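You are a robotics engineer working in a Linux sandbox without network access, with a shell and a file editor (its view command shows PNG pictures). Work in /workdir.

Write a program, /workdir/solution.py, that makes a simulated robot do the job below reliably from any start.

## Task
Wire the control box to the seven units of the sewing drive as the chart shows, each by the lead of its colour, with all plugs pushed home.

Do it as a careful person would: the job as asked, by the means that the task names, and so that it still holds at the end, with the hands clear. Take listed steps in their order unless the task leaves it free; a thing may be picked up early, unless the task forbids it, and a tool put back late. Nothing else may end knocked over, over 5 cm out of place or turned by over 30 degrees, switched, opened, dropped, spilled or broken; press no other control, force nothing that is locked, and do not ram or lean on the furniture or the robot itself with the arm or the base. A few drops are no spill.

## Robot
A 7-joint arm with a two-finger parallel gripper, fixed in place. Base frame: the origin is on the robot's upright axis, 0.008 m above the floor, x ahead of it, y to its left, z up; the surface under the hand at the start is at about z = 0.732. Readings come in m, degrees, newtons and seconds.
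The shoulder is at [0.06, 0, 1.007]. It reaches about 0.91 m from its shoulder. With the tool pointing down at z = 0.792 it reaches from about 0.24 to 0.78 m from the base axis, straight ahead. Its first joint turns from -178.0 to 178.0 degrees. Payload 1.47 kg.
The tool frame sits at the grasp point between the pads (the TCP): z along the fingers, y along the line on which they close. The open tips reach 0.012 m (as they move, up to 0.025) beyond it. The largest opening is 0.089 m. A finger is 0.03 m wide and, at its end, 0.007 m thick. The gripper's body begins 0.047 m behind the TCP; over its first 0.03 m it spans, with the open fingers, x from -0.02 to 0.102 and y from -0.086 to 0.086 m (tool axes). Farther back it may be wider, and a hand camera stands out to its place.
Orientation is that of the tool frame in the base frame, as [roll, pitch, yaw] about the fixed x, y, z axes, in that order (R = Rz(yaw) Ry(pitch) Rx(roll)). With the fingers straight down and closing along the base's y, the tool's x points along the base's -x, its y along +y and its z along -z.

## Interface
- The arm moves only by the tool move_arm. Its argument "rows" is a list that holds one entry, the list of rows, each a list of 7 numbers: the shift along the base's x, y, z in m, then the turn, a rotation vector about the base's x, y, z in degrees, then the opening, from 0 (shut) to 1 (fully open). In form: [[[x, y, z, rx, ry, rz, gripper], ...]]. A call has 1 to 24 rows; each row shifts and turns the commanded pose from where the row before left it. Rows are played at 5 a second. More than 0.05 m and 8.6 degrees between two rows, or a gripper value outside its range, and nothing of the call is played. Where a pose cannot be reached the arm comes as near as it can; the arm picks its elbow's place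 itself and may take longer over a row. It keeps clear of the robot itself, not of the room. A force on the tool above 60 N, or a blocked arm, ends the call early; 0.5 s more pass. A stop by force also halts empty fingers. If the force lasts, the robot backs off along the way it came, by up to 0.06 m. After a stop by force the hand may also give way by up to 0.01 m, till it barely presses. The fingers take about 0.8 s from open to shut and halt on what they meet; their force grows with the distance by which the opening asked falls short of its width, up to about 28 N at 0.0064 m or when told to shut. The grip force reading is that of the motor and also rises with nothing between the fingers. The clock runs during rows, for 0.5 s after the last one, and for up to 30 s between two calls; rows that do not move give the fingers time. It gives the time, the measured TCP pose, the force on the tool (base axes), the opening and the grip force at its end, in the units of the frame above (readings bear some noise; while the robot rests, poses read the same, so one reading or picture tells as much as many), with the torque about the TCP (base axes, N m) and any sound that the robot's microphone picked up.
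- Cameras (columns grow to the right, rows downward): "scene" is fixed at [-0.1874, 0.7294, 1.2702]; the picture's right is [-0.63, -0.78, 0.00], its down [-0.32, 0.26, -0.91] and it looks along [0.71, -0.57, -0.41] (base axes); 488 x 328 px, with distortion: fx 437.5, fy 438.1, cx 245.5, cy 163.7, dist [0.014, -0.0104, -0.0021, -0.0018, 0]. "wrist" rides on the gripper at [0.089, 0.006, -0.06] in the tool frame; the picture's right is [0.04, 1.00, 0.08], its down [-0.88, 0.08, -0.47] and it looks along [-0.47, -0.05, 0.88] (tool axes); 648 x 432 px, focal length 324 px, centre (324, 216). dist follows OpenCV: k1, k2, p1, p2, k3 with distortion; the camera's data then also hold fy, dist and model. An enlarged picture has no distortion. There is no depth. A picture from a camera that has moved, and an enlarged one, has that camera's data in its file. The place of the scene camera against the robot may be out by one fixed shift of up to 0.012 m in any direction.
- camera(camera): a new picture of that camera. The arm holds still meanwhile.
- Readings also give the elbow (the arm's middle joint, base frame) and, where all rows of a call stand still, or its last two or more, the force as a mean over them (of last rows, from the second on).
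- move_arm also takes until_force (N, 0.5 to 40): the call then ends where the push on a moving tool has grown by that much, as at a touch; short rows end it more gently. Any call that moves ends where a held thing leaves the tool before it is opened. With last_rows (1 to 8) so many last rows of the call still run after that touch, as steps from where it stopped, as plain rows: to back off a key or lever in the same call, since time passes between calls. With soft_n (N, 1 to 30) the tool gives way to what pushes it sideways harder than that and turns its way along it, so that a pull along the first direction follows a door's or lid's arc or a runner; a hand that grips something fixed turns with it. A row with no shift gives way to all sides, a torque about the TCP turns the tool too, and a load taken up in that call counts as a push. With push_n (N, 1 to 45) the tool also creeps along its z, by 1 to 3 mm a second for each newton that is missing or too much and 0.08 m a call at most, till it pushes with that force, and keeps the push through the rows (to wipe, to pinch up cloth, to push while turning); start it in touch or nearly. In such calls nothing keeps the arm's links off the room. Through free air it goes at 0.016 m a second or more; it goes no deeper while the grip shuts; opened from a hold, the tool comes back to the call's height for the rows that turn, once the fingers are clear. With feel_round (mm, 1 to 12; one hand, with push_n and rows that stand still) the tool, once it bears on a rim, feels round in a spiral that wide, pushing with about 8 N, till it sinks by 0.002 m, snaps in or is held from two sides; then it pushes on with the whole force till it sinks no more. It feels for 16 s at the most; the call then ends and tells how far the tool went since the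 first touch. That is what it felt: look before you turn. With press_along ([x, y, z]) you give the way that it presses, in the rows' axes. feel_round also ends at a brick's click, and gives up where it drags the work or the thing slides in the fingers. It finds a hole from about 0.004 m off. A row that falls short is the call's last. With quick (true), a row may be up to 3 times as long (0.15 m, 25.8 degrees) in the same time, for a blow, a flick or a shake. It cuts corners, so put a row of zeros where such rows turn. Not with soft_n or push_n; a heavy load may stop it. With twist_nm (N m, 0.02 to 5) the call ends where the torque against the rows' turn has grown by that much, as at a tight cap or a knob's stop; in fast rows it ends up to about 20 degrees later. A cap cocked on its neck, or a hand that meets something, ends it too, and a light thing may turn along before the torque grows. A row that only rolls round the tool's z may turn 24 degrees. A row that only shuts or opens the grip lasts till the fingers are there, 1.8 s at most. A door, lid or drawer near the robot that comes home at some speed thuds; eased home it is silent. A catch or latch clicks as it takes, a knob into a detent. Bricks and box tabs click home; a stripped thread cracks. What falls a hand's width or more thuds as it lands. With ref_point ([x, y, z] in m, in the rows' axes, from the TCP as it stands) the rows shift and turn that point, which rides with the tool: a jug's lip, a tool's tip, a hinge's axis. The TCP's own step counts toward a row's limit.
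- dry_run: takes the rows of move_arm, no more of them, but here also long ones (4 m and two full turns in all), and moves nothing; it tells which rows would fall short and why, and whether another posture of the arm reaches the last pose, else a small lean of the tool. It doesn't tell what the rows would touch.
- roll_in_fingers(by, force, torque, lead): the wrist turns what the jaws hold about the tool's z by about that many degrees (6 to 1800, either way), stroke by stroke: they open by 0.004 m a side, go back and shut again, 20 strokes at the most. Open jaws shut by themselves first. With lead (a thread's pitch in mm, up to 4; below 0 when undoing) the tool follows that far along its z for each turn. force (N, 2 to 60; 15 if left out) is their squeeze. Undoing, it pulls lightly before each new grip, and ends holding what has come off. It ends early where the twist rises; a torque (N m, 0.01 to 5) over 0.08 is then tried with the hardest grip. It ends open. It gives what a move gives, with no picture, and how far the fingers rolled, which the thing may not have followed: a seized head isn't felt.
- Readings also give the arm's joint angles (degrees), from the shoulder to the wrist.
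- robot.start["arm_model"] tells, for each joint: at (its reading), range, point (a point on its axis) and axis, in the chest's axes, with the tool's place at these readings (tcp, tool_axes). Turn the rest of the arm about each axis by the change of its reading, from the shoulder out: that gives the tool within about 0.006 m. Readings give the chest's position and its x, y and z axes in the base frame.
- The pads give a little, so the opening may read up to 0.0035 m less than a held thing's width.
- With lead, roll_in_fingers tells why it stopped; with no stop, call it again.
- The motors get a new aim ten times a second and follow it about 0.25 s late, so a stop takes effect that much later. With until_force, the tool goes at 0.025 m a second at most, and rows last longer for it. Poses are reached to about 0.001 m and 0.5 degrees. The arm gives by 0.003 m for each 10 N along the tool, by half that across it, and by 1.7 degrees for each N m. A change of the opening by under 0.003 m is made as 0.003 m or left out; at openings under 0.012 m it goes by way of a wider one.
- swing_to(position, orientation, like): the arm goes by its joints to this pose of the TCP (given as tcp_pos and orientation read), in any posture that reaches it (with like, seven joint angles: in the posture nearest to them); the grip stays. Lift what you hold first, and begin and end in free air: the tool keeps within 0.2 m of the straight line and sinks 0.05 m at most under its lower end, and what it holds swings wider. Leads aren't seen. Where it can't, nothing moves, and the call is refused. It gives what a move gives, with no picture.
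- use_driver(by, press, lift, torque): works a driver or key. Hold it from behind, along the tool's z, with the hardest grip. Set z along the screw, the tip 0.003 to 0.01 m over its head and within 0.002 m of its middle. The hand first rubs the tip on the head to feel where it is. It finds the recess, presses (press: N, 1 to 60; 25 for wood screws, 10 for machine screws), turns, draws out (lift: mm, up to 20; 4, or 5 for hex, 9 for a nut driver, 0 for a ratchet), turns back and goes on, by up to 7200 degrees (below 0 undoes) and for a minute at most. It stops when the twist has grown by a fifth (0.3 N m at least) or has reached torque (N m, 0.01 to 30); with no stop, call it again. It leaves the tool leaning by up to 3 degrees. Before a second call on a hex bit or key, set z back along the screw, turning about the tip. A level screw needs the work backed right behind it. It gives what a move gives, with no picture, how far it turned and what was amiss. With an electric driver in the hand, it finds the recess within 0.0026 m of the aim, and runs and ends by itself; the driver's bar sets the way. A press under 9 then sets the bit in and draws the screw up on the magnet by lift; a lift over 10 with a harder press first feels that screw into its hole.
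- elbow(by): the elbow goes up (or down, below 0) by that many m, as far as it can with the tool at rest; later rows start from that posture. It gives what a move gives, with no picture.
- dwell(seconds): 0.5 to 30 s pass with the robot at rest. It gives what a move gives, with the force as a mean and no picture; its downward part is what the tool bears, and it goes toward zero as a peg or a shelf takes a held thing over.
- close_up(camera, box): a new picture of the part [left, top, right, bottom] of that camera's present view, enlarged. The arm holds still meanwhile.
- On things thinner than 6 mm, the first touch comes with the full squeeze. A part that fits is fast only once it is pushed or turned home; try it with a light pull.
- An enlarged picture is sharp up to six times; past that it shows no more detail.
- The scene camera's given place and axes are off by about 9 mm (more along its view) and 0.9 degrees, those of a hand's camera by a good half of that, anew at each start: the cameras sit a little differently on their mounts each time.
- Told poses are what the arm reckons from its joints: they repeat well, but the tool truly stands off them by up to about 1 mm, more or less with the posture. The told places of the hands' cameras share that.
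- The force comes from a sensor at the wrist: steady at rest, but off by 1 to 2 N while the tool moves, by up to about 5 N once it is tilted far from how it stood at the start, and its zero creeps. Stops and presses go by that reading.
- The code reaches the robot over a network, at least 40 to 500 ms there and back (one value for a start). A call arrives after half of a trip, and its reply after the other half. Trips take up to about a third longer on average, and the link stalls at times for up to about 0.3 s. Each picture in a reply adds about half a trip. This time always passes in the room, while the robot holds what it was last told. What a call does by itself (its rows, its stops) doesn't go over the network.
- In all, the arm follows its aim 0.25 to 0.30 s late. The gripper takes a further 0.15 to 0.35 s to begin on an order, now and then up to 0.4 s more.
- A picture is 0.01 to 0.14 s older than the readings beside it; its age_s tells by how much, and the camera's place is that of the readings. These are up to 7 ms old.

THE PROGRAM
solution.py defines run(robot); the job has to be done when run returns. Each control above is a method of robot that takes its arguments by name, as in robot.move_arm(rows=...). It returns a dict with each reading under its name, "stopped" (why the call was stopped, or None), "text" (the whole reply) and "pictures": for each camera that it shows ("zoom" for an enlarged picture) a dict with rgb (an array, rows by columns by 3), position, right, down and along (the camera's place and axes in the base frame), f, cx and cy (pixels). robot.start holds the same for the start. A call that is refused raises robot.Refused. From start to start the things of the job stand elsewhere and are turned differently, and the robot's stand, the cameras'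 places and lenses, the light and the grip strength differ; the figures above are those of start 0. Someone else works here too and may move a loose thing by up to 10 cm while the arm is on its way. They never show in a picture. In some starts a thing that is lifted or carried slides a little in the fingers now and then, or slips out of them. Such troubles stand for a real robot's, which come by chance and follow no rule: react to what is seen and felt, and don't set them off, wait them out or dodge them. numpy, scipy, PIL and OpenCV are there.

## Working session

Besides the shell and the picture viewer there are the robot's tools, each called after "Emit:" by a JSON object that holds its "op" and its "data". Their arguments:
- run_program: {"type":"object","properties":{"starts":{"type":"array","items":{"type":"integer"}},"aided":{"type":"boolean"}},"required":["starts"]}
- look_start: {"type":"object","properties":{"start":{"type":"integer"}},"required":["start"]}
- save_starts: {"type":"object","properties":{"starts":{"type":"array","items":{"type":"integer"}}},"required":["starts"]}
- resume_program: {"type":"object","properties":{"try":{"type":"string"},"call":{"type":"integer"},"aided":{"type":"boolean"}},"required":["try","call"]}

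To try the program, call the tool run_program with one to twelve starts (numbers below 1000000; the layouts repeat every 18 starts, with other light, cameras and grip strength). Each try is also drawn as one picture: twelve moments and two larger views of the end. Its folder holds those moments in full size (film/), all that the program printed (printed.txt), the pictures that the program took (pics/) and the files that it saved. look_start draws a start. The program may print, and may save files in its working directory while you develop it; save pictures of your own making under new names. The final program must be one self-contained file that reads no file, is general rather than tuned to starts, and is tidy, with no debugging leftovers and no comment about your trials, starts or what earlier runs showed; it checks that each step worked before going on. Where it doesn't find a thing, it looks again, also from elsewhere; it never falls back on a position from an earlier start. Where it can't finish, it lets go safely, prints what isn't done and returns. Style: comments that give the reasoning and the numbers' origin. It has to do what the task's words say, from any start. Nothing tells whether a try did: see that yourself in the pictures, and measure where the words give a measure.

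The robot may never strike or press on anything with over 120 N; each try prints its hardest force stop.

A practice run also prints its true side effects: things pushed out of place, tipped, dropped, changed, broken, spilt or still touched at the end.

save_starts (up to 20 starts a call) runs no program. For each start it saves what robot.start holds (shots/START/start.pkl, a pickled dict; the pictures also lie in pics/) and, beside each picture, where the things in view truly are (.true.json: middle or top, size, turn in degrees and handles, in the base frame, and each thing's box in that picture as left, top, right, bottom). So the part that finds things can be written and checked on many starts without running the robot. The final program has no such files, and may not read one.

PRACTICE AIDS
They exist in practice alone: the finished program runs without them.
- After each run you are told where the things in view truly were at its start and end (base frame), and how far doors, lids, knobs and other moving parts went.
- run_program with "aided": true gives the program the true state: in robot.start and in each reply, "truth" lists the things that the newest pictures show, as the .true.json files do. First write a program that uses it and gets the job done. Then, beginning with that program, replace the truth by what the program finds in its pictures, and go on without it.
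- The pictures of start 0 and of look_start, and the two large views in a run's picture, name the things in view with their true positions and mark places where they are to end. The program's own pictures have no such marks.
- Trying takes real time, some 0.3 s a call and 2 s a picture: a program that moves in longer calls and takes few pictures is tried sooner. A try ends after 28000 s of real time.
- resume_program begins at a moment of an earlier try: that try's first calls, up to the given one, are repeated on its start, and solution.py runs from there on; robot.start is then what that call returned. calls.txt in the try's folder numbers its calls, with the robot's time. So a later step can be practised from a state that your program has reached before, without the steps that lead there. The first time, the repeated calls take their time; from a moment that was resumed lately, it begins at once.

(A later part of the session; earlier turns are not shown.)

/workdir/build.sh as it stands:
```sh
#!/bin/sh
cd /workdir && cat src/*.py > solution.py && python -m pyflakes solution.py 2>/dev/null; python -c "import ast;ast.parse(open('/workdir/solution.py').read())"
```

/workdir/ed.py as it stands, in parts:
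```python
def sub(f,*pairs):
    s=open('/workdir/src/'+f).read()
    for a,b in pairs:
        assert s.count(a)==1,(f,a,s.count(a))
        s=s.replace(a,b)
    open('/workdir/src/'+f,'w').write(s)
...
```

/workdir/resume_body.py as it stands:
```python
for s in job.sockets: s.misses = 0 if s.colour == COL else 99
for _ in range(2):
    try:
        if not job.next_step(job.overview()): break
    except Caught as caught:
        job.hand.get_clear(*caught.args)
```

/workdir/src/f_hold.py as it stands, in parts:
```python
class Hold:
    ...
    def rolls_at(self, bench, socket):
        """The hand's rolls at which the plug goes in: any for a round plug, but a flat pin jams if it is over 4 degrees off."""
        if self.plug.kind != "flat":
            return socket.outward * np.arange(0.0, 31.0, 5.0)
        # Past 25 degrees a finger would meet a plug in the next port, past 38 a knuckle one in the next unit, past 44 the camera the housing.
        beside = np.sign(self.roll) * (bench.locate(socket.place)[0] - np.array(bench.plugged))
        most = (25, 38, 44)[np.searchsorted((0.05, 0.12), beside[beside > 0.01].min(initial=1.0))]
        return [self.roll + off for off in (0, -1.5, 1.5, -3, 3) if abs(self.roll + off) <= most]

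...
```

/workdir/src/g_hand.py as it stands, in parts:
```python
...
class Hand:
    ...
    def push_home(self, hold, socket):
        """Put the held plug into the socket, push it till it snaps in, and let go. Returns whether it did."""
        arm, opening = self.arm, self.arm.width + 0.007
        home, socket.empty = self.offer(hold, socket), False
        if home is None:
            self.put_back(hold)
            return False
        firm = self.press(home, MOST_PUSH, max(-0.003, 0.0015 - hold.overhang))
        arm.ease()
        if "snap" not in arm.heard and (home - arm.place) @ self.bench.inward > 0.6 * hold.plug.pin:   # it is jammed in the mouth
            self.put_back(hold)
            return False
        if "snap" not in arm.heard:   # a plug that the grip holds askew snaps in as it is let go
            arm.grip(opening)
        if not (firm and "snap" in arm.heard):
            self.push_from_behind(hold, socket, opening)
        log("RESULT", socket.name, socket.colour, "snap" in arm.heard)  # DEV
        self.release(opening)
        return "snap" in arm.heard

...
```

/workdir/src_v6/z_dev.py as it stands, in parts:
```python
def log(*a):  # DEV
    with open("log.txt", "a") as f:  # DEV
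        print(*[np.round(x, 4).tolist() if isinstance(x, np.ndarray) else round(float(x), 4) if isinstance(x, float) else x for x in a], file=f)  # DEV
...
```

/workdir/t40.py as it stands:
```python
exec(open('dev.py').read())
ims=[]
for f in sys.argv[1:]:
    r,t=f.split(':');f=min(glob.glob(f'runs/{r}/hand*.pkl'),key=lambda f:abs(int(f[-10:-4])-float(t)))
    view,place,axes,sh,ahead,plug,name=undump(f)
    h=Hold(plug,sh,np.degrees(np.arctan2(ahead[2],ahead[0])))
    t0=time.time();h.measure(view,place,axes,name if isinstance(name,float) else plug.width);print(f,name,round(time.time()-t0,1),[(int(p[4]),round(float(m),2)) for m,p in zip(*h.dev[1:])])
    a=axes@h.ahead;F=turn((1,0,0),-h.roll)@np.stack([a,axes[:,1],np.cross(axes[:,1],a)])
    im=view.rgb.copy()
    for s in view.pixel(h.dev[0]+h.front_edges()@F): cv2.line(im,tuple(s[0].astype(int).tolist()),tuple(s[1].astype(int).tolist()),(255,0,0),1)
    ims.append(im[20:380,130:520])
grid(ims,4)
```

```bash
cd /workdir; for r in 040_start66 041_start64; do echo "## $r"; grep -v -E "^ |^seated|^stock|^truth" runs/$r/log.txt | cut -c1-200 | head -30; done
```

```text
## 040_start66
===== 763.0 port 7 purple
close purple [([-0.1077, 0.1337, 0.006], 36, 0.81, 20)]
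plan 7 False (7, 0, 0) 0
take 7 0 0.0 height 0.0004 width 0.0168 wanted 0.0137
held purple [-0.72, -0.04, -1.0] -1.5 0.6702 -24.25
plug in port 7 purple [0.0217, 0.0, 0.0222] 7 0.0
held purple [-0.72, 0.29, -0.5] -1.5 0.7074 -23.5
profile 14.8:0(-0,-0) 13.6:0(-0,-0) 12.4:1(-0,-0) 11.5:1(-1,-2) 9.8:5(-1,-0) 9.8:5(-1,0) 9.8:5(-1,-0) [-0.1, 9.8, -1.2]
profile -1.9:5(-0,-1) [-0.1, -1.9, 0.1]
profile 7.3:7(-1,0) 6.6:9(0,1) 6.0:12(0,3) 5.3:13(0,2) 2.7:9(-1,-2) 1.1:11(-0,1)S 1.1:13(-1,2)S 0.9:17(-1,2)S [-0.4, 0.9, -0.8]
RESULT port 7 purple True
## 041_start64
===== 904.4 the unit for port 1 blue
close blue [([0.4408, 0.231, 0.006], 52, 0.87, 20)]
plan 7 False (7, 0, 0) 0
take 7 0 0.0 height 0.0012 width 0.0187 wanted 0.0147
held blue [-0.44, 0.24, -2.0] -0.5 0.6267 39.75
plug in the unit for port 1 blue [0.0202, 0.0, 0.0224] 7 1.5
held blue [-0.72, 0.25, -1.5] 0.0 0.6214 39.5
profile 15.6:-0(-0,-0) 13.8:0(0,-0) 12.6:1(2,-0) 11.6:2(2,-0) 10.4:2(2,-1) 9.1:2(3,-0) [0.7, 9.1, -0.8]
profile 7.1:3(2,1) 6.6:4(1,1) 5.3:5(0,0) 3.5:5(-0,1) 2.4:5(0,1)S 0.9:6(0,1)S 0.9:10(-2,2)S 0.9:12(-2,2)S [0.9, 0.9, -0.9]
RESULT the unit for port 1 blue True
```

```bash
cd /workdir; head -3 runs/036_start42/calls.txt; grep "=====" runs/034_start42/log.txt | tail -8;  grep camera runs/034_start42/calls.txt | tail -25 | awk '{printf "%s|", $0}'; ./sq 036; ./sq 034 | grep -A1 start42
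```

```text
1 2.1 s move_arm
2 2.3 s camera
3 4.0 s move_arm
===== 1035.5 the unit for port 7 purple
===== 1111.4 port 7 purple
===== 1327.9 port 7 purple
===== 1573.6 port 7 purple
===== 1835.3 port 7 purple
===== 2016.0 port 7 purple
===== 2196.2 port 7 purple
===== 2376.8 port 7 purple
641 1035.7 s camera|683 1102.6 s camera|685 1105.4 s camera|689 1111.6 s camera|799 1319.2 s camera|801 1322.1 s camera|805 1328.1 s camera|956 1568.0 s camera|958 1570.9 s camera|960 1573.8 s camera|1073 1829.6 s camera|1075 1832.5 s camera|1077 1835.5 s camera|1170 2010.4 s camera|1172 2013.3 s camera|1174 2016.2 s camera|1269 2187.7 s camera|1271 2190.6 s camera|1275 2196.4 s camera|1372 2371.2 s camera|1374 2374.1 s camera|1376 2377.0 s camera|1472 2549.3 s camera|1474 2552.2 s camera|1476 2555.2 s camera|-- 036_start42
| c20 w c20 body w177 c20 w c20 body w18 blind blind c20 w183 blind blind c20 cord w blind c20 | c20 w18 c20 cord w c20 w c20 body w177 c20 w18 c20 w c0 | c20 w18 c20 body w18 c20 w18 c20 w069 rolled -53 c20 w177 c20 w069 rolled 53 c20 | c20 w168 c20 body w171 c20 w177 c20 w051 rolled 53 SNAG [0.1, 0.0, 0.2] c20 w147
-- 034_start42
| c0 w108 =True | c0 w111 =True | c0 w141 =True | c0 w c0 body w141 c0 w141 =True | c0 w108 =True | c0 w108 =True | c0 w111 =True | c0 w111 =True | c0 w111 =True | c0 w108 =True | c0 w111 =True | c0 w111 =True | c0 w141 =True | c0 w c0 body w147 HELD FAST 0.0144 c0 w c0 body w141 HELD FAST 0.0141 c0 w c0 cord w c0 | c0 w c0 cord w027 c90 body w141 c0 w141 REAR PUSH =False | c0 cord w033 c90 w063 rolled 53 blind c0 w c0 cord w036 blind c0 w165 c0 w069 rolled -53 c20 | c20 w c20 body w183 c20 w c0 body w177 c20 w c20 body w18 c20 | c20 w c20 body w177 c20 w c20 body w18 c20 w c20 body w177 c20 | c20 w c20 body w18 c20 w c20 body w18 c20 w c20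 body w177 c20 | blind c20 w c20 body w177 c20 w c20 body w18 c20 w c0 body w183 c20
```

```bash
cd /workdir && echo "034_start42 1835.5 purple" >> resume.txt; sed -i 's/range(2)/range(3)/' resume_body.py
```

```text
(no output)
```

Emit:
{"op": "resume_program", "data": {"try": "034_start42", "call": 1077, "aided": true}}

```text
start 42: the program ran to its end; ended at 2281 s after 211 calls; force stops 0; side effects: none; picture: runs/042_start42/film.png
truly, at the start (base frame, m): blue lead middle [0.406, 0.379, 0.743]; blue plug middle [0.299, 0.609, 0.746], turned 24.0 degrees; blue plug middle [0.58, 0.211, 0.746], turned -105.0 degrees; green lead middle [0.487, 0.399, 0.743]; green plug middle [0.352, 0.602, 0.746], turned 14.0 degrees; green plug middle [0.624, 0.199, 0.746], turned -172.0 degrees; yellow lead middle [0.29, 0.378, 0.745]; yellow plug middle [0.132, 0.58, 0.746], turned 43.0 degrees; yellow plug middle [0.435, 0.166, 0.746], turned -152.0 degrees; red lead middle [0.398, 0.306, 0.744]; red plug middle [0.244, 0.488, 0.746], turned -4.0 degrees; red plug middle [0.612, 0.175, 0.746], turned -110.0 degrees; white lead middle [0.451, 0.19, 0.745]; white plug middle [0.238, 0.324, 0.746], turned 53.0 degrees; white plug middle [0.671, 0.09, 0.746], turned -89.0 degrees; orange lead middle [0.377, 0.408, 0.746]
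truly, at the end (base frame, m): blue lead middle [0.373, 0.504, 0.766]; blue plug middle [0.306, 0.699, 0.783], turned -49.0 degrees; blue plug middle [0.478, 0.486, 0.783], turned -50.0 degrees; green lead middle [0.452, 0.403, 0.769]; green plug middle [0.426, 0.553, 0.782], turned -50.0 degrees; green plug middle [0.499, 0.461, 0.782], turned -52.0 degrees; yellow lead middle [0.403, 0.429, 0.759]; yellow plug middle [0.372, 0.618, 0.783], turned -49.0 degrees; yellow plug middle [0.521, 0.435, 0.783], turned -51.0 degrees; red lead middle [0.538, 0.226, 0.758]; red plug middle [0.54, 0.408, 0.782], turned -52.0 degrees; red plug middle [0.707, 0.202, 0.782], turned -51.0 degrees; white lead middle [0.577, 0.195, 0.76]; white plug middle [0.561, 0.382, 0.782], turned -51.0 degrees; white plug middle [0.754, 0.143, 0.782], turned -51.0 degrees; orange lead middle [0.512, 0.303, 0.758]
```

```bash
cd /workdir; for r in 042_start42; do echo "## $r"; grep -v -E "^ |^seated|^stock|^truth|^spread" runs/$r/log.txt | cut -c1-200 | head -60; done
```

```text
## 042_start42
===== 1846.8 port 7 purple
close purple [([-0.1972, 0.2617, 0.006], -95, 0.87, 20)]
plan 7 False (7, 0, 136) 0
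take 7 0 0.0 height 0.0104 width 0 wanted 0.0138
close purple [([-0.1947, 0.2693, 0.006], -94, 0.92, 20)]
by body 102.0 52 0.02 [-0.1985, 0.2496, 0.006] 160.0 0.0283
take 0 0 0.0045 height 0.0046 width 0.018 wanted 0.0168
close purple [([-0.1663, 0.2638, 0.006], -16, 0.96, 20)]
plan 7 False (7, 0, 150) 0
take 7 0 0.0 height 0.0041 width 0 wanted 0.0138
close purple [([-0.159, 0.2754, 0.006], -15, 0.89, 0)]
by body 129.0 79 0.02 [-0.0988, 0.2674, 0.006] 140.0 0.022
take 0 0 0.0045 height 0.0048 width 0.018 wanted 0.0138
close purple [([-0.097, 0.2765, 0.006], 74, 0.91, 0)]
plan 7 False (7, 0, 41) 0
take 7 0 0.0036 height 0.0045 width 0.0177 wanted 0.0138
held purple [-3.56, -0.15, -4.5] -9.0 0.6621 -31.25
take 7 24.0 0.0 height 0.0031 width 0.0108 wanted 0.0138
close purple [([-0.0927, 0.2753, 0.006], 65, 0.95, 0)]
by cord [-0.1172, 0.2562, 0.0022] [-0.0549, 0.0243, 0.0] [-0.1239, 0.2753, 0.006] 15.0285 0.1684 0.0074
take 0 0 0.0 height 0.0009 width 0.0027 wanted 0.0075
close purple [([-0.1497, 0.3049, 0.006], 72, 0.83, 0)]
===== 2075.4 port 7 purple
close purple [([-0.1491, 0.3046, 0.006], 72, 0.82, 0)]
plan 7 False (7, 0, 54) 0
take 7 0 0.0036 height 0.0042 width 0.0177 wanted 0.0138
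held purple [-3.68, -0.11, -5.0] -11.0 0.6083 -32.75
take 7 24.0 0.0 height 0.0032 width 0.0111 wanted 0.0138
close purple [([-0.1445, 0.3124, 0.006], 77, 0.93, 0)]
take 0 -24 0.0 height 0.0008 width 0.0063 wanted 0.009
rolled 53 0.0009 0.0063
close purple [([-0.1427, 0.3047, 0.006], 63, 0.95, 0)]
plan 7 False (7, 0, 65) 0
take 7 0 0.0036 height 0.0038 width 0.0156 wanted 0.0138
held purple [-1.4, 0.91, 1.5] 18.5 0.4417 66.5
plug in port 7 purple [0.0208, -0.0, 0.0259] 7 0.0
held purple [-1.64, 0.75, 2.0] 20.0 0.3284 65.75
===== 2247.9 port 7 purple
close purple [([-0.0889, 0.0967, 0.006], -30, 0.87, 20)]
plan 7 False (7, 0, 59) 0
take 7 0 0.0036 height 0.0037 width 0.0135 wanted 0.0138
plug in port 7 purple [0.02, 0.0, 0.0276] 7 0.0
held purple [5.76, 0.95, 0.0] 11.5 0.2718 0.0
```

```bash
cd /workdir && cat > /tmp/e.py <<'E'
from ed import *
sub('f_hold.py',('Past 25 degrees a finger','Past 30 degrees a finger'),('(25, 38, 44)','(30, 38, 44)'))
sub('g_hand.py',('''        arm, opening = self.arm, self.arm.width + 0.007
''','''        arm, opening = self.arm, hold.plug.width + 0.0075
'''))
E
python3 -c "import sys;sys.path.insert(0,'.');exec(open('/tmp/e.py').read())"; ./build.sh; cat resume_tail.py >> solution.py
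```

```text
(no output)
```

Emit:
{"op": "resume_program", "data": {"try": "034_start42", "call": 1077, "aided": true}}

```text
start 42: the program ran to its end; ended at 2275 s after 202 calls; force stops 0; side effects: none; picture: runs/043_start42/film.png
truly, at the start (base frame, m): blue lead middle [0.406, 0.379, 0.743]; blue plug middle [0.299, 0.609, 0.746], turned 24.0 degrees; blue plug middle [0.58, 0.211, 0.746], turned -105.0 degrees; green lead middle [0.487, 0.399, 0.743]; green plug middle [0.352, 0.602, 0.746], turned 14.0 degrees; green plug middle [0.624, 0.199, 0.746], turned -172.0 degrees; yellow lead middle [0.29, 0.378, 0.745]; yellow plug middle [0.132, 0.58, 0.746], turned 43.0 degrees; yellow plug middle [0.435, 0.166, 0.746], turned -152.0 degrees; red lead middle [0.398, 0.306, 0.744]; red plug middle [0.244, 0.488, 0.746], turned -4.0 degrees; red plug middle [0.612, 0.175, 0.746], turned -110.0 degrees; white lead middle [0.451, 0.19, 0.745]; white plug middle [0.238, 0.324, 0.746], turned 53.0 degrees; white plug middle [0.671, 0.09, 0.746], turned -89.0 degrees; orange lead middle [0.377, 0.408, 0.746]
truly, at the end (base frame, m): blue lead middle [0.373, 0.504, 0.766]; blue plug middle [0.306, 0.699, 0.782], turned -49.0 degrees; blue plug middle [0.478, 0.486, 0.783], turned -50.0 degrees; green lead middle [0.451, 0.403, 0.769]; green plug middle [0.426, 0.553, 0.782], turned -50.0 degrees; green plug middle [0.499, 0.461, 0.782], turned -51.0 degrees; yellow lead middle [0.403, 0.43, 0.759]; yellow plug middle [0.372, 0.618, 0.783], turned -49.0 degrees; yellow plug middle [0.521, 0.435, 0.783], turned -51.0 degrees; red lead middle [0.537, 0.227, 0.758]; red plug middle [0.54, 0.408, 0.782], turned -52.0 degrees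; red plug middle [0.707, 0.202, 0.782], turned -51.0 degrees; white lead middle [0.577, 0.197, 0.76]; white plug middle [0.561, 0.382, 0.782], turned -51.0 degrees; white plug middle [0.754, 0.143, 0.782], turned -51.0 degrees; orange lead middle [0.512, 0.302, 0.758]
```

```bash
cd /workdir; for r in 043_start42; do echo "## $r"; grep -v -E "^ |^seated|^stock|^truth|^spread" runs/$r/log.txt | cut -c1-200 | tail -n +14 | head -40; done; grep -A6 "^RESULT" runs/043_start42/log.txt | cut -c1-150
```

```text
## 043_start42
close purple [([-0.0501, 0.2189, 0.006], -120, 0.85, 20)]
plan 7 False (7, 0, 14) 0
take 7 0 0.0036 height 0.0033 width 0.0177 wanted 0.0138
held purple [-5.44, 0.58, -1.5] -12.0 0.4118 -48.75
plug in port 7 purple [0.0203, 0.0, 0.0254] 7 0.0
held purple [-5.08, 0.62, 0.0] -13.5 0.4618 -48.0
===== 2017.5 port 7 purple
close purple [([-0.0958, 0.118, 0.006], -45, 0.77, 20)]
plan 7 False (7, 0, 195) 1
take 7 0 0.0036 height 0.0097 width 0 wanted 0.0138
close purple [([-0.0969, 0.1227, 0.006], -39, 0.73, 20)]
by cord [-0.1278, 0.0936, 0.0022] [-0.109, 0.0879, 0.0] [-0.1738, 0.1375, 0.006] -60.0 0.0033 0.004
take 0 0 0.0 height 0.001 width 0.0027 wanted 0.0075
close purple []
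close purple [([-0.196, 0.1739, 0.006], -130, 0.49, 20)]
plan 7 False (7, 0, 194) 0
take 7 0 0.0036 height 0.0048 width 0.0111 wanted 0.0138
close purple [([-0.1924, 0.17, 0.006], -129, 0.87, 20)]
by body 137.0 87 0.02 [-0.0566, 0.2598, 0.006] -20.0 0.1738
take 0 0 0.0045 height 0.0044 width 0.0189 wanted 0.0168
close purple [([-0.0701, 0.2475, 0.006], -139, 0.73, 20)]
plan 7 False (7, 0, 14) 0
take 7 0 0.0036 height 0.0032 width 0.0168 wanted 0.0138
held purple [5.08, 0.7, 0.5] 12.5 0.4219 -58.0
plug in port 7 purple [0.0206, -0.0, 0.0251] 7 0.0
held purple [1.12, 0.51, -3.5] 6.5 0.526 -61.25
===== 2208.1 port 7 purple
close purple [([-0.0648, 0.1437, 0.006], -97, 0.81, 20)]
plan 7 False (7, 0, 212) 0
take 7 0 0.0036 height 0.0054 width 0.0159 wanted 0.0138
held purple [5.6, 1.11, 1.0] 15.5 0.4762 68.25
plug in port 7 purple [0.0197, 0.0, 0.028] 7 0.0
held purple [-5.72, -0.9, 1.0] -18.5 0.2975 -9.5
```

```bash
cd /workdir && python3 t40.py $(ls runs/043_start42/hand* runs/042_start42/hand* | sed 's/runs\///; s/\/hand0*/:/; s/.pkl//' | sed -n '1p;3p;4p;5p;6p;7p;9p;11p') | grep held; python3 -c "
from PIL import Image
i=Image.open('v/m.png');i.resize((i.width*2//3,i.height*2//3)).save('v/m.png')"
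```

```text
held purple [-3.56, -0.15, -4.5] -9.0 0.6621 -31.25
held purple [-1.4, 0.91, 1.5] 18.5 0.4417 66.5
held purple [-1.64, 0.75, 2.0] 20.0 0.3284 65.75
held purple [5.76, 0.95, 0.0] 11.5 0.2718 0.0
held purple [-5.44, 0.58, -1.5] -12.0 0.4118 -48.75
held purple [-5.08, 0.62, 0.0] -13.5 0.4618 -48.0
held purple [1.12, 0.51, -3.5] 6.5 0.526 -61.25
held purple [-5.72, -0.9, 1.0] -18.5 0.2975 -9.5
```

View /workdir/v/m.png

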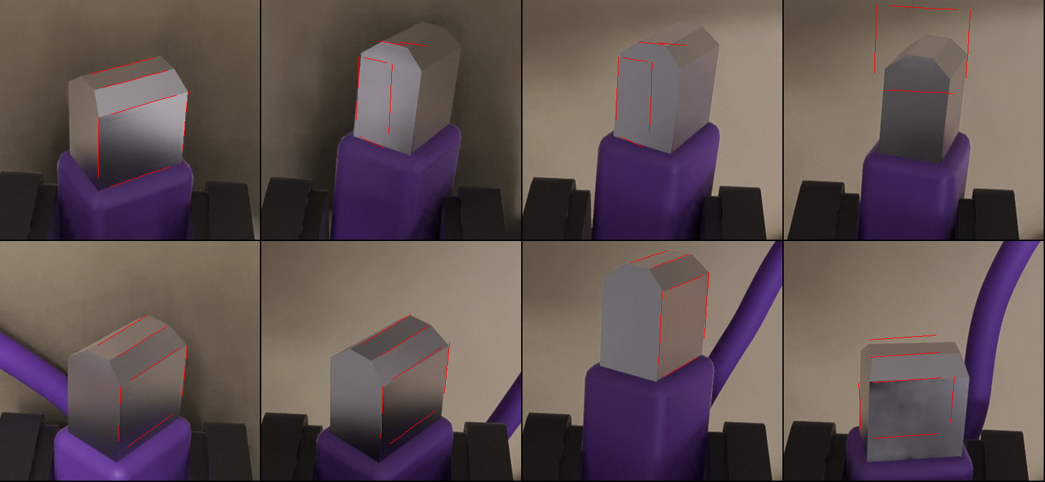

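```bash
cd /workdir && ./build.sh && tail -3 solution.py | cut -c1-80 && rm -rf src_v7 && cp -r src src_v7
```

```text
        return o  # DEV
    x = conv(x)  # DEV
    pickle.dump(x, open(name + ".pkl", "wb"))  # DEV
```

Emit:
{"op": "run_program", "data": {"starts": [73,74,75,77,78,79,81,82,84,85,86,89]}}

```text
start 73: the program ran to its end; ended at 1456 s after 839 calls; force stops 0; side effects: none; picture: runs/044_start73/film.png
truly, at the start (base frame, m): blue lead middle [0.408, 0.346, 0.742]; blue plug middle [0.487, 0.582, 0.744], turned -42.0 degrees; blue plug middle [0.427, 0.106, 0.744], turned -152.0 degrees; green lead middle [0.554, 0.265, 0.741]; green plug middle [0.578, 0.495, 0.744], turned 28.0 degrees; green plug middle [0.513, 0.027, 0.744], turned -179.0 degrees; yellow lead middle [0.361, 0.335, 0.743]; yellow plug middle [0.326, 0.558, 0.744], turned 66.0 degrees; yellow plug middle [0.308, 0.085, 0.745], turned 160.0 degrees; red lead middle [0.516, 0.17, 0.742]; red plug middle [0.575, 0.389, 0.744], turned -37.0 degrees; red plug middle [0.529, -0.055, 0.744], turned 135.0 degrees; white lead middle [0.33, 0.233, 0.741]; white plug middle [0.328, 0.488, 0.744], turned 0.0 degrees; white plug middle [0.329, -0.023, 0.744], turned -180.0 degrees; orange lead middle [0.428, 0.264, 0.743]
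truly, at the end (base frame, m): blue lead middle [0.5, 0.515, 0.759]; blue plug middle [0.632, 0.632, 0.781], turned -98.0 degrees; blue plug middle [0.601, 0.36, 0.781], turned -96.0 degrees; green lead middle [0.48, 0.368, 0.754]; green plug middle [0.611, 0.443, 0.781], turned -96.0 degrees; green plug middle [0.598, 0.326, 0.781], turned -96.0 degrees; yellow lead middle [0.507, 0.378, 0.764]; yellow plug middle [0.621, 0.527, 0.781], turned 84.0 degrees; yellow plug middle [0.594, 0.292, 0.781], turned -96.0 degrees; red lead middle [0.476, 0.167, 0.752]; red plug middle [0.588, 0.26, 0.78], turned -98.0 degrees; red plug middle [0.558, -0.004, 0.78], turned -98.0 degrees; white lead middle [0.476, 0.112, 0.764]; white plug middle [0.585, 0.226, 0.781], turned -97.0 degrees; white plug middle [0.55, -0.078, 0.781], turned -97.0 degrees; orange lead middle [0.498, 0.224, 0.761]

start 74: the program ran to its end; ended at 1989 s after 1033 calls; force stops 0; side effects: none; picture: runs/044_start74/film.png
truly, at the start (base frame, m): blue lead middle [0.512, 0.141, 0.751]; blue plug middle [0.478, 0.384, 0.754], turned 32.0 degrees; blue plug middle [0.51, -0.109, 0.754], turned 168.0 degrees; green lead middle [0.599, -0.077, 0.753]; green plug middle [0.657, 0.168, 0.754], turned -31.0 degrees; green plug middle [0.549, -0.325, 0.754], turned 155.0 degrees; yellow lead middle [0.425, 0.058, 0.751]; yellow plug middle [0.455, 0.313, 0.754], turned -10.0 degrees; yellow plug middle [0.357, -0.187, 0.754], turned 153.0 degrees; red lead middle [0.503, -0.124, 0.751]; red plug middle [0.477, 0.121, 0.754], turned 22.0 degrees; red plug middle [0.456, -0.368, 0.754], turned -174.0 degrees; white lead middle [0.381, 0.003, 0.751]; white plug middle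 [0.432, 0.248, 0.754], turned -5.0 degrees; white plug middle [0.342, -0.243, 0.754], turned -172.0 degrees; orange lead middle [0.58, -0.003, 0.751]
truly, at the end (base frame, m): blue lead middle [0.595, 0.197, 0.779]; blue plug middle [0.686, 0.383, 0.791], turned -93.0 degrees; blue plug middle [0.661, 0.112, 0.791], turned -93.0 degrees; green lead middle [0.555, 0.124, 0.772]; green plug middle [0.67, 0.195, 0.791], turned -95.0 degrees; green plug middle [0.659, 0.079, 0.791], turned -95.0 degrees; yellow lead middle [0.543, 0.172, 0.772]; yellow plug middle [0.677, 0.279, 0.791], turned -95.0 degrees; yellow plug middle [0.656, 0.045, 0.791], turned -95.0 degrees; red lead middle [0.55, -0.071, 0.769]; red plug middle [0.651, 0.011, 0.791], turned -96.0 degrees; red plug middle [0.627, -0.253, 0.791], turned -96.0 degrees; white lead middle [0.528, -0.164, 0.768]; white plug middle [0.648, -0.023, 0.791], turned -95.0 degrees; white plug middle [0.62, -0.328, 0.791], turned -95.0 degrees; orange lead middle [0.564, -0.031, 0.774]

start 75: the program ran to its end; ended at 1455 s after 950 calls; force stops 0; side effects: none; picture: runs/044_start75/film.png
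truly, at the start (base frame, m): blue lead middle [0.423, 0.168, 0.742]; blue plug middle [0.416, 0.412, 0.745], turned -30.0 degrees; blue plug middle [0.413, -0.082, 0.745], turned 169.0 degrees; green lead middle [0.589, 0.022, 0.742]; green plug middle [0.595, 0.28, 0.745], turned -2.0 degrees; green plug middle [0.581, -0.236, 0.745], turned 178.0 degrees; yellow lead middle [0.387, 0.227, 0.742]; yellow plug middle [0.392, 0.467, 0.745], turned -37.0 degrees; yellow plug middle [0.375, -0.022, 0.745], turned 174.0 degrees; red lead middle [0.547, 0.13, 0.742]; red plug middle [0.602, 0.341, 0.745], turned -57.0 degrees; red plug middle [0.578, -0.116, 0.745], turned 180.0 degrees; white lead middle [0.346, 0.108, 0.742]; white plug middle [0.347, 0.354, 0.745], turned 21.0 degrees; white plug middle [0.336, -0.142, 0.745], turned -166.0 degrees; orange lead middle [0.523, 0.328, 0.742]
truly, at the end (base frame, m): blue lead middle [0.491, 0.397, 0.759]; blue plug middle [0.612, 0.533, 0.782], turned -91.0 degrees; blue plug middle [0.609, 0.262, 0.783], turned -91.0 degrees; green lead middle [0.505, 0.272, 0.759]; green plug middle [0.61, 0.343, 0.782], turned -90.0 degrees; green plug middle [0.609, 0.227, 0.782], turned -89.0 degrees; yellow lead middle [0.485, 0.31, 0.759]; yellow plug middle [0.611, 0.428, 0.782], turned -91.0 degrees; yellow plug middle [0.609, 0.193, 0.783], turned -91.0 degrees; red lead middle [0.497, 0.043, 0.759]; red plug middle [0.606, 0.158, 0.782], turned -90.0 degrees; red plug middle [0.603, -0.107, 0.782], turned -92.0 degrees; white lead middle [0.493, -0.031, 0.76]; white plug middle [0.606, 0.123, 0.783], turned -91.0 degrees; white plug middle [0.603, -0.182, 0.782], turned -91.0 degrees; orange lead middle [0.51, 0.072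, 0.761]

start 77: the program ran to its end; ended at 1587 s after 1017 calls; force stops 0; side effects: none; picture: runs/044_start77/film.png
truly, at the start (base frame, m): blue lead middle [0.428, 0.23, 0.739]; blue plug middle [0.523, 0.462, 0.741], turned -30.0 degrees; blue plug middle [0.394, -0.019, 0.741], turned 176.0 degrees; green lead middle [0.527, 0.122, 0.739]; green plug middle [0.514, 0.365, 0.741], turned 10.0 degrees; green plug middle [0.561, -0.126, 0.741], turned -172.0 degrees; yellow lead middle [0.374, 0.284, 0.738]; yellow plug middle [0.384, 0.542, 0.741], turned -3.0 degrees; yellow plug middle [0.36, 0.027, 0.741], turned 177.0 degrees; red lead middle [0.548, 0.006, 0.738]; red plug middle [0.588, 0.255, 0.741], turned -9.0 degrees; white lead middle [0.302, 0.057, 0.738]; white plug middle [0.296, 0.306, 0.741], turned -10.0 degrees; orange lead middle [0.476, 0.261, 0.738]; orange plug middle [0.476, 0.502, 0.741], turned -26.0 degrees; orange plug middle [0.528, 0.013, 0.741], turned -171.0 degrees
truly, at the end (base frame, m): blue lead middle [0.512, 0.334, 0.755]; blue plug middle [0.606, 0.51, 0.778], turned -91.0 degrees; blue plug middle [0.59, 0.238, 0.778], turned -93.0 degrees; green lead middle [0.498, 0.225, 0.753]; green plug middle [0.595, 0.321, 0.777], turned -94.0 degrees; green plug middle [0.588, 0.204, 0.777], turned -93.0 degrees; yellow lead middle [0.47, 0.298, 0.754]; yellow plug middle [0.6, 0.406, 0.777], turned -93.0 degrees; yellow plug middle [0.586, 0.17, 0.778], turned -94.0 degrees; red lead middle [0.488, 0.046, 0.749]; red plug middle [0.582, 0.137, 0.777], turned -93.0 degrees; red plug middle [0.566, -0.128, 0.777], turned -94.0 degrees; white lead middle [0.463, -0.038, 0.754]; white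 plug middle [0.58, 0.102, 0.777], turned -93.0 degrees; white plug middle [0.562, -0.203, 0.777], turned -93.0 degrees; orange lead middle [0.498, 0.089, 0.753]

start 78: the program ran to its end; ended at 1146 s after 744 calls; force stops 0; side effects: drive purple lead a on the floor; drive purple lead b on the floor; picture: runs/044_start78/film.png
truly, at the start (base frame, m): blue lead middle [0.406, 0.38, 0.743]; blue plug middle [0.299, 0.61, 0.746], turned 25.0 degrees; blue plug middle [0.579, 0.211, 0.746], turned -106.0 degrees; green lead middle [0.486, 0.4, 0.743]; green plug middle [0.352, 0.602, 0.746], turned 13.0 degrees; green plug middle [0.621, 0.202, 0.746], turned -175.0 degrees; yellow lead middle [0.29, 0.377, 0.745]; yellow plug middle [0.131, 0.579, 0.746], turned 44.0 degrees; yellow plug middle [0.434, 0.165, 0.747], turned -152.0 degrees; red lead middle [0.399, 0.306, 0.744]; red plug middle [0.241, 0.486, 0.747], turned 0.0 degrees; red plug middle [0.612, 0.174, 0.746], turned -111.0 degrees; white lead middle [0.451, 0.19, 0.745]; white plug middle [0.238, 0.324, 0.746], turned 53.0 degrees; white plug middle [0.671, 0.09, 0.746], turned -90.0 degrees; orange lead middle [0.375, 0.41, 0.746]
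truly, at the end (base frame, m): blue lead middle [0.373, 0.505, 0.77]; blue plug middle [0.306, 0.7, 0.783], turned -49.0 degrees; blue plug middle [0.478, 0.487, 0.783], turned -50.0 degrees; green lead middle [0.445, 0.402, 0.768]; green plug middle [0.426, 0.553, 0.783], turned -50.0 degrees; green plug middle [0.5, 0.461, 0.782], turned -51.0 degrees; yellow lead middle [0.352, 0.449, 0.76]; yellow plug middle [0.372, 0.619, 0.783], turned -51.0 degrees; yellow plug middle [0.521, 0.435, 0.783], turned -51.0 degrees; red lead middle [0.536, 0.228, 0.759]; red plug middle [0.54, 0.407, 0.783], turned -50.0 degrees; red plug middle [0.707, 0.202, 0.782], turned -51.0 degrees; white lead middle [0.577, 0.193, 0.761]; white plug middle [0.561, 0.382, 0.783], turned -51.0 degrees; white plug middle [0.754, 0.144, 0.782], turned -52.0 degrees; orange lead middle [0.508, 0.301, 0.761]
Not done: the purple lead is not in port 7.
Not done: the purple lead is not in the unit for port 7.

start 79: the program ran to its end; ended at 1557 s after 1074 calls; force stops 0; side effects: none; picture: runs/044_start79/film.png
truly, at the start (base frame, m): blue lead middle [0.496, 0.204, 0.741]; blue plug middle [0.501, 0.453, 0.745], turned -15.0 degrees; blue plug middle [0.492, -0.042, 0.744], turned -162.0 degrees; green lead middle [0.581, 0.18, 0.741]; green plug middle [0.538, 0.435, 0.744], turned 9.0 degrees; green plug middle [0.62, -0.075, 0.744], turned -171.0 degrees; yellow lead middle [0.393, 0.239, 0.741]; yellow plug middle [0.361, 0.467, 0.744], turned -32.0 degrees; yellow plug middle [0.404, -0.005, 0.744], turned 158.0 degrees; red lead middle [0.534, 0.078, 0.741]; red plug middle [0.565, 0.331, 0.745], turned 2.0 degrees; red plug middle [0.497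, -0.175, 0.744], turned 172.0 degrees; white lead middle [0.301, 0.069, 0.732]; white plug middle [0.347, 0.276, 0.746], turned -72.0 degrees; white plug middle [0.379, -0.165, 0.744], turned -162.0 degrees; orange lead middle [0.516, 0.31, 0.742]
truly, at the end (base frame, m): blue lead middle [0.505, 0.38, 0.755]; blue plug middle [0.592, 0.555, 0.782], turned -86.0 degrees; blue plug middle [0.608, 0.285, 0.782], turned -86.0 degrees; green lead middle [0.576, 0.243, 0.76]; green plug middle [0.604, 0.366, 0.782], turned -86.0 degrees; green plug middle [0.611, 0.251, 0.782], turned -86.0 degrees; yellow lead middle [0.484, 0.323, 0.758]; yellow plug middle [0.599, 0.451, 0.782], turned -87.0 degrees; yellow plug middle [0.613, 0.216, 0.782], turned -87.0 degrees; red lead middle [0.516, 0.066, 0.755]; red plug middle [0.611, 0.182, 0.783], turned 96.0 degrees; red plug middle [0.629, -0.083, 0.782], turned -88.0 degrees; white lead middle [0.515, -0.022, 0.759]; white plug middle [0.615, 0.147, 0.782], turned -87.0 degrees; white plug middle [0.634, -0.158, 0.782], turned -87.0 degrees; orange lead middle [0.55, 0.135, 0.769]

start 81: the program ran to its end; ended at 1257 s after 821 calls; force stops 0; side effects: none; picture: runs/044_start81/film.png
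truly, at the start (base frame, m): blue lead middle [0.426, 0.109, 0.747]; blue plug middle [0.414, 0.348, 0.75], turned 5.0 degrees; blue plug middle [0.427, -0.119, 0.749], turned -136.0 degrees; green lead middle [0.484, -0.011, 0.748]; green plug middle [0.562, 0.205, 0.749], turned -62.0 degrees; green plug middle [0.454, -0.262, 0.749], turned 167.0 degrees; yellow lead middle [0.372, 0.174, 0.746]; yellow plug middle [0.387, 0.432, 0.749], turned -4.0 degrees; yellow plug middle [0.379, -0.083, 0.749], turned -169.0 degrees; red lead middle [0.508, 0.083, 0.746]; red plug middle [0.511, 0.334, 0.749], turned -10.0 degrees; red plug middle [0.566, -0.156, 0.749], turned 178.0 degrees; white lead middle [0.338, 0.097, 0.746]; white plug middle [0.327, 0.353, 0.749], turned 2.0 degrees; white plug middle [0.348, -0.159, 0.749], turned -175.0 degrees; orange lead middle [0.478, 0.146, 0.746]
truly, at the end (base frame, m): blue lead middle [0.484, 0.308, 0.762]; blue plug middle [0.606, 0.428, 0.787], turned -93.0 degrees; blue plug middle [0.591, 0.159, 0.787], turned -93.0 degrees; green lead middle [0.488, 0.121, 0.766]; green plug middle [0.596, 0.238, 0.787], turned 87.0 degrees; green plug middle [0.589, 0.124, 0.787], turned 87.0 degrees; yellow lead middle [0.47, 0.216, 0.764]; yellow plug middle [0.601, 0.323, 0.787], turned -93.0 degrees; yellow plug middle [0.587, 0.089, 0.787], turned -93.0 degrees; red lead middle [0.469, -0.076, 0.758]; red plug middle [0.583, 0.054, 0.786], turned -97.0 degrees; red plug middle [0.568, -0.211, 0.787], turned -93.0 degrees; white lead middle [0.462, -0.128, 0.765]; white plug middle [0.581, 0.019, 0.787], turned -93.0 degrees; white plug middle [0.564, -0.285, 0.787], turned -94.0 degrees; orange lead middle [0.47,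 -0.024, 0.763]

start 82: the program ran to its end; ended at 1297 s after 792 calls; force stops 0; side effects: none; picture: runs/044_start82/film.png
truly, at the start (base frame, m): blue lead middle [0.325, 0.508, 0.747]; blue plug middle [0.125, 0.644, 0.747], turned 38.0 degrees; blue plug middle [0.493, 0.371, 0.747], turned -176.0 degrees; green lead middle [0.536, 0.362, 0.745]; green plug middle [0.383, 0.571, 0.747], turned 33.0 degrees; green plug middle [0.696, 0.16, 0.747], turned -141.0 degrees; yellow lead middle [0.273, 0.363, 0.744]; yellow plug middle [0.071, 0.522, 0.747], turned 45.0 degrees; yellow plug middle [0.434, 0.179, 0.747], turned -179.0 degrees; red lead middle [0.448, 0.363, 0.745]; red plug middle [0.302, 0.574, 0.747], turned 37.0 degrees; red plug middle [0.595, 0.154, 0.747], turned -144.0 degrees; white lead middle [0.346, 0.245, 0.744]; white plug middle [0.145, 0.384, 0.747], turned 47.0 degrees; white plug middle [0.504, 0.064, 0.747], turned -148.0 degrees; orange lead middle [0.474, 0.418, 0.745]
truly, at the end (base frame, m): blue lead middle [0.319, 0.538, 0.765]; blue plug middle [0.248, 0.725, 0.786], turned -47.0 degrees; blue plug middle [0.427, 0.525, 0.786], turned -46.0 degrees; green lead middle [0.359, 0.428, 0.76]; green plug middle [0.375, 0.584, 0.786], turned 133.0 degrees; green plug middle [0.451, 0.499, 0.785], turned 130.0 degrees; yellow lead middle [0.311, 0.47, 0.762]; yellow plug middle [0.318, 0.647, 0.786], turned -48.0 degrees; yellow plug middle [0.475, 0.473, 0.786], turned -48.0 degrees; red lead middle [0.493, 0.326, 0.759]; red plug middle [0.497, 0.445, 0.786], turned -49.0 degrees; red plug middle [0.674, 0.248, 0.786], turned -49.0 degrees; white lead middle [0.553, 0.226, 0.763]; white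 plug middle [0.521, 0.419, 0.786], turned -48.0 degrees; white plug middle [0.725, 0.192, 0.786], turned -48.0 degrees; orange lead middle [0.476, 0.347, 0.766]

start 84: the program ran to its end; ended at 1174 s after 762 calls; force stops 0; side effects: none; picture: runs/044_start84/film.png
truly, at the start (base frame, m): blue lead middle [0.198, 0.525, 0.74]; blue plug middle [0.022, 0.712, 0.743], turned 43.0 degrees; blue plug middle [0.371, 0.335, 0.743], turned -137.0 degrees; green lead middle [0.351, 0.56, 0.74]; green plug middle [0.186, 0.737, 0.743], turned 31.0 degrees; green plug middle [0.492, 0.365, 0.743], turned 170.0 degrees; yellow lead middle [0.188, 0.429, 0.74]; yellow plug middle [-0.012, 0.579, 0.743], turned 58.0 degrees; yellow plug middle [0.361, 0.252, 0.743], turned -103.0 degrees; red lead middle [0.282, 0.465, 0.74]; red plug middle [0.088, 0.59, 0.743], turned 92.0 degrees; red plug middle [0.454, 0.287, 0.743], turned -124.0 degrees; white lead middle [0.239, 0.298, 0.74]; white plug middle [0.077, 0.492, 0.743], turned 27.0 degrees; white plug middle [0.4, 0.103, 0.743], turned -152.0 degrees; orange lead middle [0.293, 0.497, 0.74]
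truly, at the end (base frame, m): blue lead middle [0.191, 0.62, 0.758]; blue plug middle [0.19, 0.802, 0.779], turned -48.0 degrees; blue plug middle [0.369, 0.594, 0.779], turned -49.0 degrees; green lead middle [0.301, 0.535, 0.76]; green plug middle [0.314, 0.659, 0.779], turned -50.0 degrees; green plug middle [0.391, 0.569, 0.779], turned -49.0 degrees; yellow lead middle [0.239, 0.554, 0.757]; yellow plug middle [0.259, 0.723, 0.779], turned -49.0 degrees; yellow plug middle [0.413, 0.543, 0.779], turned -49.0 degrees; red lead middle [0.427, 0.342, 0.756]; red plug middle [0.433, 0.517, 0.779], turned -51.0 degrees; red plug middle [0.605, 0.316, 0.779], turned -49.0 degrees; white lead middle [0.472, 0.302, 0.761]; white plug middle [0.455, 0.492, 0.779], turned -50.0 degrees; white plug middle [0.654, 0.259, 0.779], turned -50.0 degrees; orange lead middle [0.411, 0.348, 0.756]

start 85: the program ran to its end; ended at 1522 s after 838 calls; force stops 0; side effects: none; picture: runs/044_start85/film.png
truly, at the start (base frame, m): blue lead middle [0.213, 0.512, 0.749]; blue plug middle [0.089, 0.724, 0.752], turned 5.0 degrees; blue plug middle [0.403, 0.344, 0.752], turned -116.0 degrees; green lead middle [0.386, 0.491, 0.749]; green plug middle [0.249, 0.701, 0.752], turned 40.0 degrees; green plug middle [0.567, 0.348, 0.752], turned -88.0 degrees; yellow lead middle [0.212, 0.407, 0.75]; yellow plug middle [0.031, 0.584, 0.752], turned 39.0 degrees; yellow plug middle [0.337, 0.188, 0.752], turned -160.0 degrees; red lead middle [0.404, 0.399, 0.749]; red plug middle [0.262, 0.612, 0.752], turned 34.0 degrees; red plug middle [0.552, 0.197, 0.752], turned -125.0 degrees; white lead middle [0.307, 0.28, 0.749]; white plug middle [0.114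, 0.442, 0.752], turned 66.0 degrees; white plug middle [0.473, 0.088, 0.752], turned -129.0 degrees; orange lead middle [0.282, 0.547, 0.75]
truly, at the end (base frame, m): blue lead middle [0.162, 0.617, 0.766]; blue plug middle [0.153, 0.792, 0.789], turned -46.0 degrees; blue plug middle [0.345, 0.599, 0.789], turned -45.0 degrees; green lead middle [0.313, 0.502, 0.772]; green plug middle [0.288, 0.657, 0.789], turned -45.0 degrees; green plug middle [0.37, 0.575, 0.789], turned -44.0 degrees; yellow lead middle [0.225, 0.543, 0.769]; yellow plug middle [0.228, 0.717, 0.789], turned -45.0 degrees; yellow plug middle [0.394, 0.551, 0.789], turned -45.0 degrees; red lead middle [0.429, 0.363, 0.764]; red plug middle [0.417, 0.525, 0.789], turned -46.0 degrees; red plug middle [0.604, 0.338, 0.788], turned -45.0 degrees; white lead middle [0.467, 0.319, 0.771]; white plug middle [0.441, 0.501, 0.789], turned -45.0 degrees; white plug middle [0.657, 0.285, 0.789], turned -45.0 degrees; orange lead middle [0.403, 0.367, 0.765]

start 86: the program ran to its end; ended at 1384 s after 908 calls; force stops 0; side effects: none; picture: runs/044_start86/film.png
truly, at the start (base frame, m): blue lead middle [0.265, 0.345, 0.741]; blue plug middle [0.041, 0.463, 0.745], turned 54.0 degrees; blue plug middle [0.458, 0.187, 0.745], turned -140.0 degrees; green lead middle [0.513, 0.346, 0.742]; green plug middle [0.317, 0.505, 0.744], turned 64.0 degrees; green plug middle [0.684, 0.155, 0.744], turned -147.0 degrees; yellow lead middle [0.192, 0.32, 0.742]; yellow plug middle [-0.013, 0.476, 0.744], turned 51.0 degrees; yellow plug middle [0.387, 0.155, 0.744], turned -144.0 degrees; red lead middle [0.543, 0.267, 0.742]; red plug middle [0.35, 0.423, 0.745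], turned 62.0 degrees; red plug middle [0.705, 0.083, 0.744], turned -161.0 degrees; white lead middle [0.231, 0.2, 0.741]; white plug middle [0.074, 0.38, 0.745], turned -1.0 degrees; white plug middle [0.42, 0.032, 0.745], turned -135.0 degrees; orange lead middle [0.325, 0.434, 0.741]
truly, at the end (base frame, m): blue lead middle [0.208, 0.476, 0.758]; blue plug middle [0.194, 0.655, 0.782], turned -44.0 degrees; blue plug middle [0.389, 0.467, 0.782], turned -44.0 degrees; green lead middle [0.349, 0.376, 0.756]; green plug middle [0.331, 0.523, 0.782], turned -43.0 degrees; green plug middle [0.415, 0.443, 0.782], turned -43.0 degrees; yellow lead middle [0.271, 0.409, 0.759]; yellow plug middle [0.27, 0.582, 0.782], turned -44.0 degrees; yellow plug middle [0.44, 0.419, 0.782], turned -44.0 degrees; red lead middle [0.48, 0.227, 0.755]; red plug middle [0.463, 0.393, 0.782], turned -44.0 degrees; red plug middle [0.654, 0.21, 0.782], turned -44.0 degrees; white lead middle [0.525, 0.18, 0.76]; white plug middle [0.488, 0.37, 0.782], turned -44.0 degrees; white plug middle [0.708, 0.158, 0.782], turned -44.0 degrees; orange lead middle [0.466, 0.236, 0.754]

start 89: the program ran to its end; ended at 1381 s after 931 calls; force stops 0; side effects: none; picture: runs/044_start89/film.png
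truly, at the start (base frame, m): blue lead middle [0.393, -0.186, 0.735]; blue plug middle [0.57, 0.0, 0.738], turned -45.0 degrees; blue plug middle [0.205, -0.362, 0.738], turned 129.0 degrees; green lead middle [0.436, -0.284, 0.736]; green plug middle [0.628, -0.146, 0.738], turned -72.0 degrees; green plug middle [0.324, -0.497, 0.738], turned 121.0 degrees; yellow lead middle [0.338, -0.153, 0.735]; yellow plug middle [0.497, 0.048, 0.738], turned -38.0 degrees; yellow plug middle [0.152, -0.328, 0.738], turned 130.0 degrees; red lead middle [0.301, -0.329, 0.735]; red plug middle [0.467, -0.134, 0.738], turned -41.0 degrees; red plug middle [0.134, -0.522, 0.738], turned 139.0 degrees; white lead middle [0.261, -0.198, 0.736]; white plug middle [0.394, 0.015, 0.738], turned -34.0 degrees; white plug middle [0.099, -0.39, 0.738], turned 122.0 degrees; orange lead middle [0.512, -0.165, 0.735]
truly, at the end (base frame, m): blue lead middle [0.562, -0.037, 0.751]; blue plug middle [0.735, -0.013, 0.775], turned -130.0 degrees; blue plug middle [0.564, -0.224, 0.775], turned -128.0 degrees; green lead middle [0.467, -0.168, 0.748]; green plug middle [0.616, -0.161, 0.775], turned -129.0 degrees; green plug middle [0.543, -0.251, 0.775], turned -129.0 degrees; yellow lead middle [0.49, -0.167, 0.757]; yellow plug middle [0.669, -0.095, 0.775], turned -128.0 degrees; yellow plug middle [0.521, -0.278, 0.775], turned -128.0 degrees; red lead middle [0.327, -0.331, 0.748]; red plug middle [0.498, -0.304, 0.775], turned -129.0 degrees; red plug middle [0.331, -0.51, 0.775], turned -129.0 degrees; white lead middle [0.32, -0.369, 0.756]; white plug middle [0.476, -0.331, 0.775], turned 51.0 degrees; white plug middle [0.284, -0.568, 0.775], turned 50.0 degrees; orange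 lead middle [0.356, -0.305, 0.749]
```

```bash
cd /workdir; cat > fin <<'E'
#!/bin/bash
for d in runs/$1_start*; do echo -n "${d#runs/} $(cat $d/printed.txt | tr '\n' ' ' | cut -c1-300): "; grep -E "^seated" $d/log.txt | tail -18 | python3 -c "
import sys,re
d={}
for l in sys.stdin:
    m=re.match(r'(seated\w*) (.*?) (\[.*)',l); f=eval(m.group(3)); d[m.group(2)]=(m.group(1),max(f))
print(sum(v[0]=='seated' for v in d.values()),'seated, least score',min(v[1][0] for v in d.values()),'most gap',-min(v[1][1] for v in d.values()))
"; done
E
chmod +x fin; ./fin 044; ./sq 044 | sed 's/stopped in row[^|]*line, //g; s/c0 w1[0-4][0-9]* =True/./g' | cut -c1-900
```

```text
044_start73 : 14 seated, least score 0.85 most gap 1.0
044_start74 : 14 seated, least score 0.74 most gap 0.6
044_start75 : 14 seated, least score 0.76 most gap 0.5
044_start77 : 14 seated, least score 0.78 most gap 1.0
044_start78 Not done: the purple lead is not in port 7. Not done: the purple lead is not in the unit for port 7. : 11 seated, least score 0.0 most gap 12.1
044_start79 : 14 seated, least score 0.75 most gap 1.5
044_start81 : 14 seated, least score 0.78 most gap 0.5
044_start82 : 14 seated, least score 0.74 most gap 1.5
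044_start84 : 14 seated, least score 0.8 most gap 3.0
044_start85 : 14 seated, least score 0.78 most gap 1.0
044_start86 : 14 seated, least score 0.76 most gap 0.5
044_start89 : 14 seated, least score 0.82 most gap 2.0
-- 044_start73
| . | c0 body w112 . | . | c0 w108 REAR PUSH =True | c0 cord w036 . | c0 w c0 body w112 . | c0 body w108 . | c20 w144 CARRY HIGH 0.0144 [0.7, -3.1, -0.8] CARRY FAILED 0.0144  | c20 body w c20 cord w029 c90 body w14 . | . | . | . | . | . | .
-- 044_start74
| c0 body w096 c0 body w083 c0 cord w032 . | c0 body w104 . | c0 w115 | . | . | . | c0 w144 CARRY HIGH 0.0144 [0.9, -3.3, -0.1] =True | c0 w112 CARRY HIGH 0.0112 [2.4, 3.1, -0.5] CARRY FAILED 0.0112  SNAG [2.6, 2.6, -0.1] | c0 w112 | . | c0 body w109 . | . | . | . | . | c0 w115 | . | c0 w c0 cord w c0 w c0 body w109 .
-- 044_start75
| c0 w112 REAR PUSH =True | c0 body w108 . | c0 body w112 . | c0 cord w036 c0 cord w c0 cord w c0 cord w c0 cord w c0 cord w c0 | c0 body w112 . | . | c0 cord w032 . | c0 w144 REAR PUSH =True | c0 body w144 . | . | . | . | . | . | .
-- 044_start77
| c0 cord w016 blind c0 w112 REAR PUSH =True | . | . | c0 body w112 . | . | . | . | c0 w c0 body w147 c90 cord w c0 w c0 body w144 . | c20 w144 =True | c90 body w c90 cord w024 c20 cord w c20 body w c20 w c20 cord w c20 | c20 w c20 cord w035 blind . | . | . | . | .
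-- 044_start78
| c0 w106 REAR PUSH =True | . | . | c0 w c0 body w141 . | . | . | c0 w106 REAR PUSH =True | . | c0 w11 REAR PUSH =True | . | c0 cord w034 c0 w c0 cord w . | .
-- 044_start79
| . | c0 body w111 . | c0 cord w027 c0 w116 REAR PUSH =False | RESEAT 0.0116 [-0.28, 0.16, -0.36] =True | . | . | c0 body w116 . | . UNSEATED port 4 | RESEAT 0.0116 [0.27, 0.97, 0.55] =True | c0 body w151 c20 w175 =True | . | c0 w c0 body w149 . | . | . | . | .
-- 044_start81
| c0 cord w035 . | c0 w117 REAR PUSH =True | c0 body w112 . | c0 w c0 body w117 . | c0 w c0 body w117 . | . | . | c0 body w147 . | . | c0 body w147 . | . | . | . | .
-- 044_start82
| c0 cord w019 blind blind c0 w c0 cord w027 blind c0 w c0 body w122 . | . | . | . | . | . | . | . | . | c0 body w148 HELD FAST 0.0148 blind c0 cord w03 . | . | . | . | .
-- 044_start84
| . | . | c0 w c0 body w108 . | . | c0 w149 CARRY HIGH 0.0149 [-1.6, 3.5, -0.4] CARRY FAILED 0.0149  | . | c0 cord w032 . | c0 cord w032 HELD FAST 0.0032 . | . | . | . | . | . | . | .
-- 044_start85
| c0 cord w036 blind . | c0 body w115 . | c0 cord w031 c0 w112 CARRY HIGH 0.0112 [-1.4, 1.2, -0.4] CARRY FAILED 0.0112  | . | . | c0 cord w036 blind c0 w12 CARRY FAILED 0.0045 None | . | c0 cord w045 HELD FAST 0.0048 c0 body w112 c0 w c0 body w112 . | . | c0 cord w028 . | . | . | . | . | . | .
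-- 044_start86
| c0 body w113 . | c0 body w101 c0 body w084 c0 cord w031 c0 w c0 body w113 . | c0 w115 REAR PUSH =True | c0 cord w036 c0 w c0 cord w . | c0 w115 REAR PUSH =True | . | . | c0 w151 =True | . | . | . | . | . | .
-- 044_start89
| c0 cord w035 . | . | . | . | . | c0 body w144 c0 w c0 cord w c0 w c0 body w144 . | . | . | . | . | . | c0 w c0 body w112 . | . | c0 w c0 body w115 .
```

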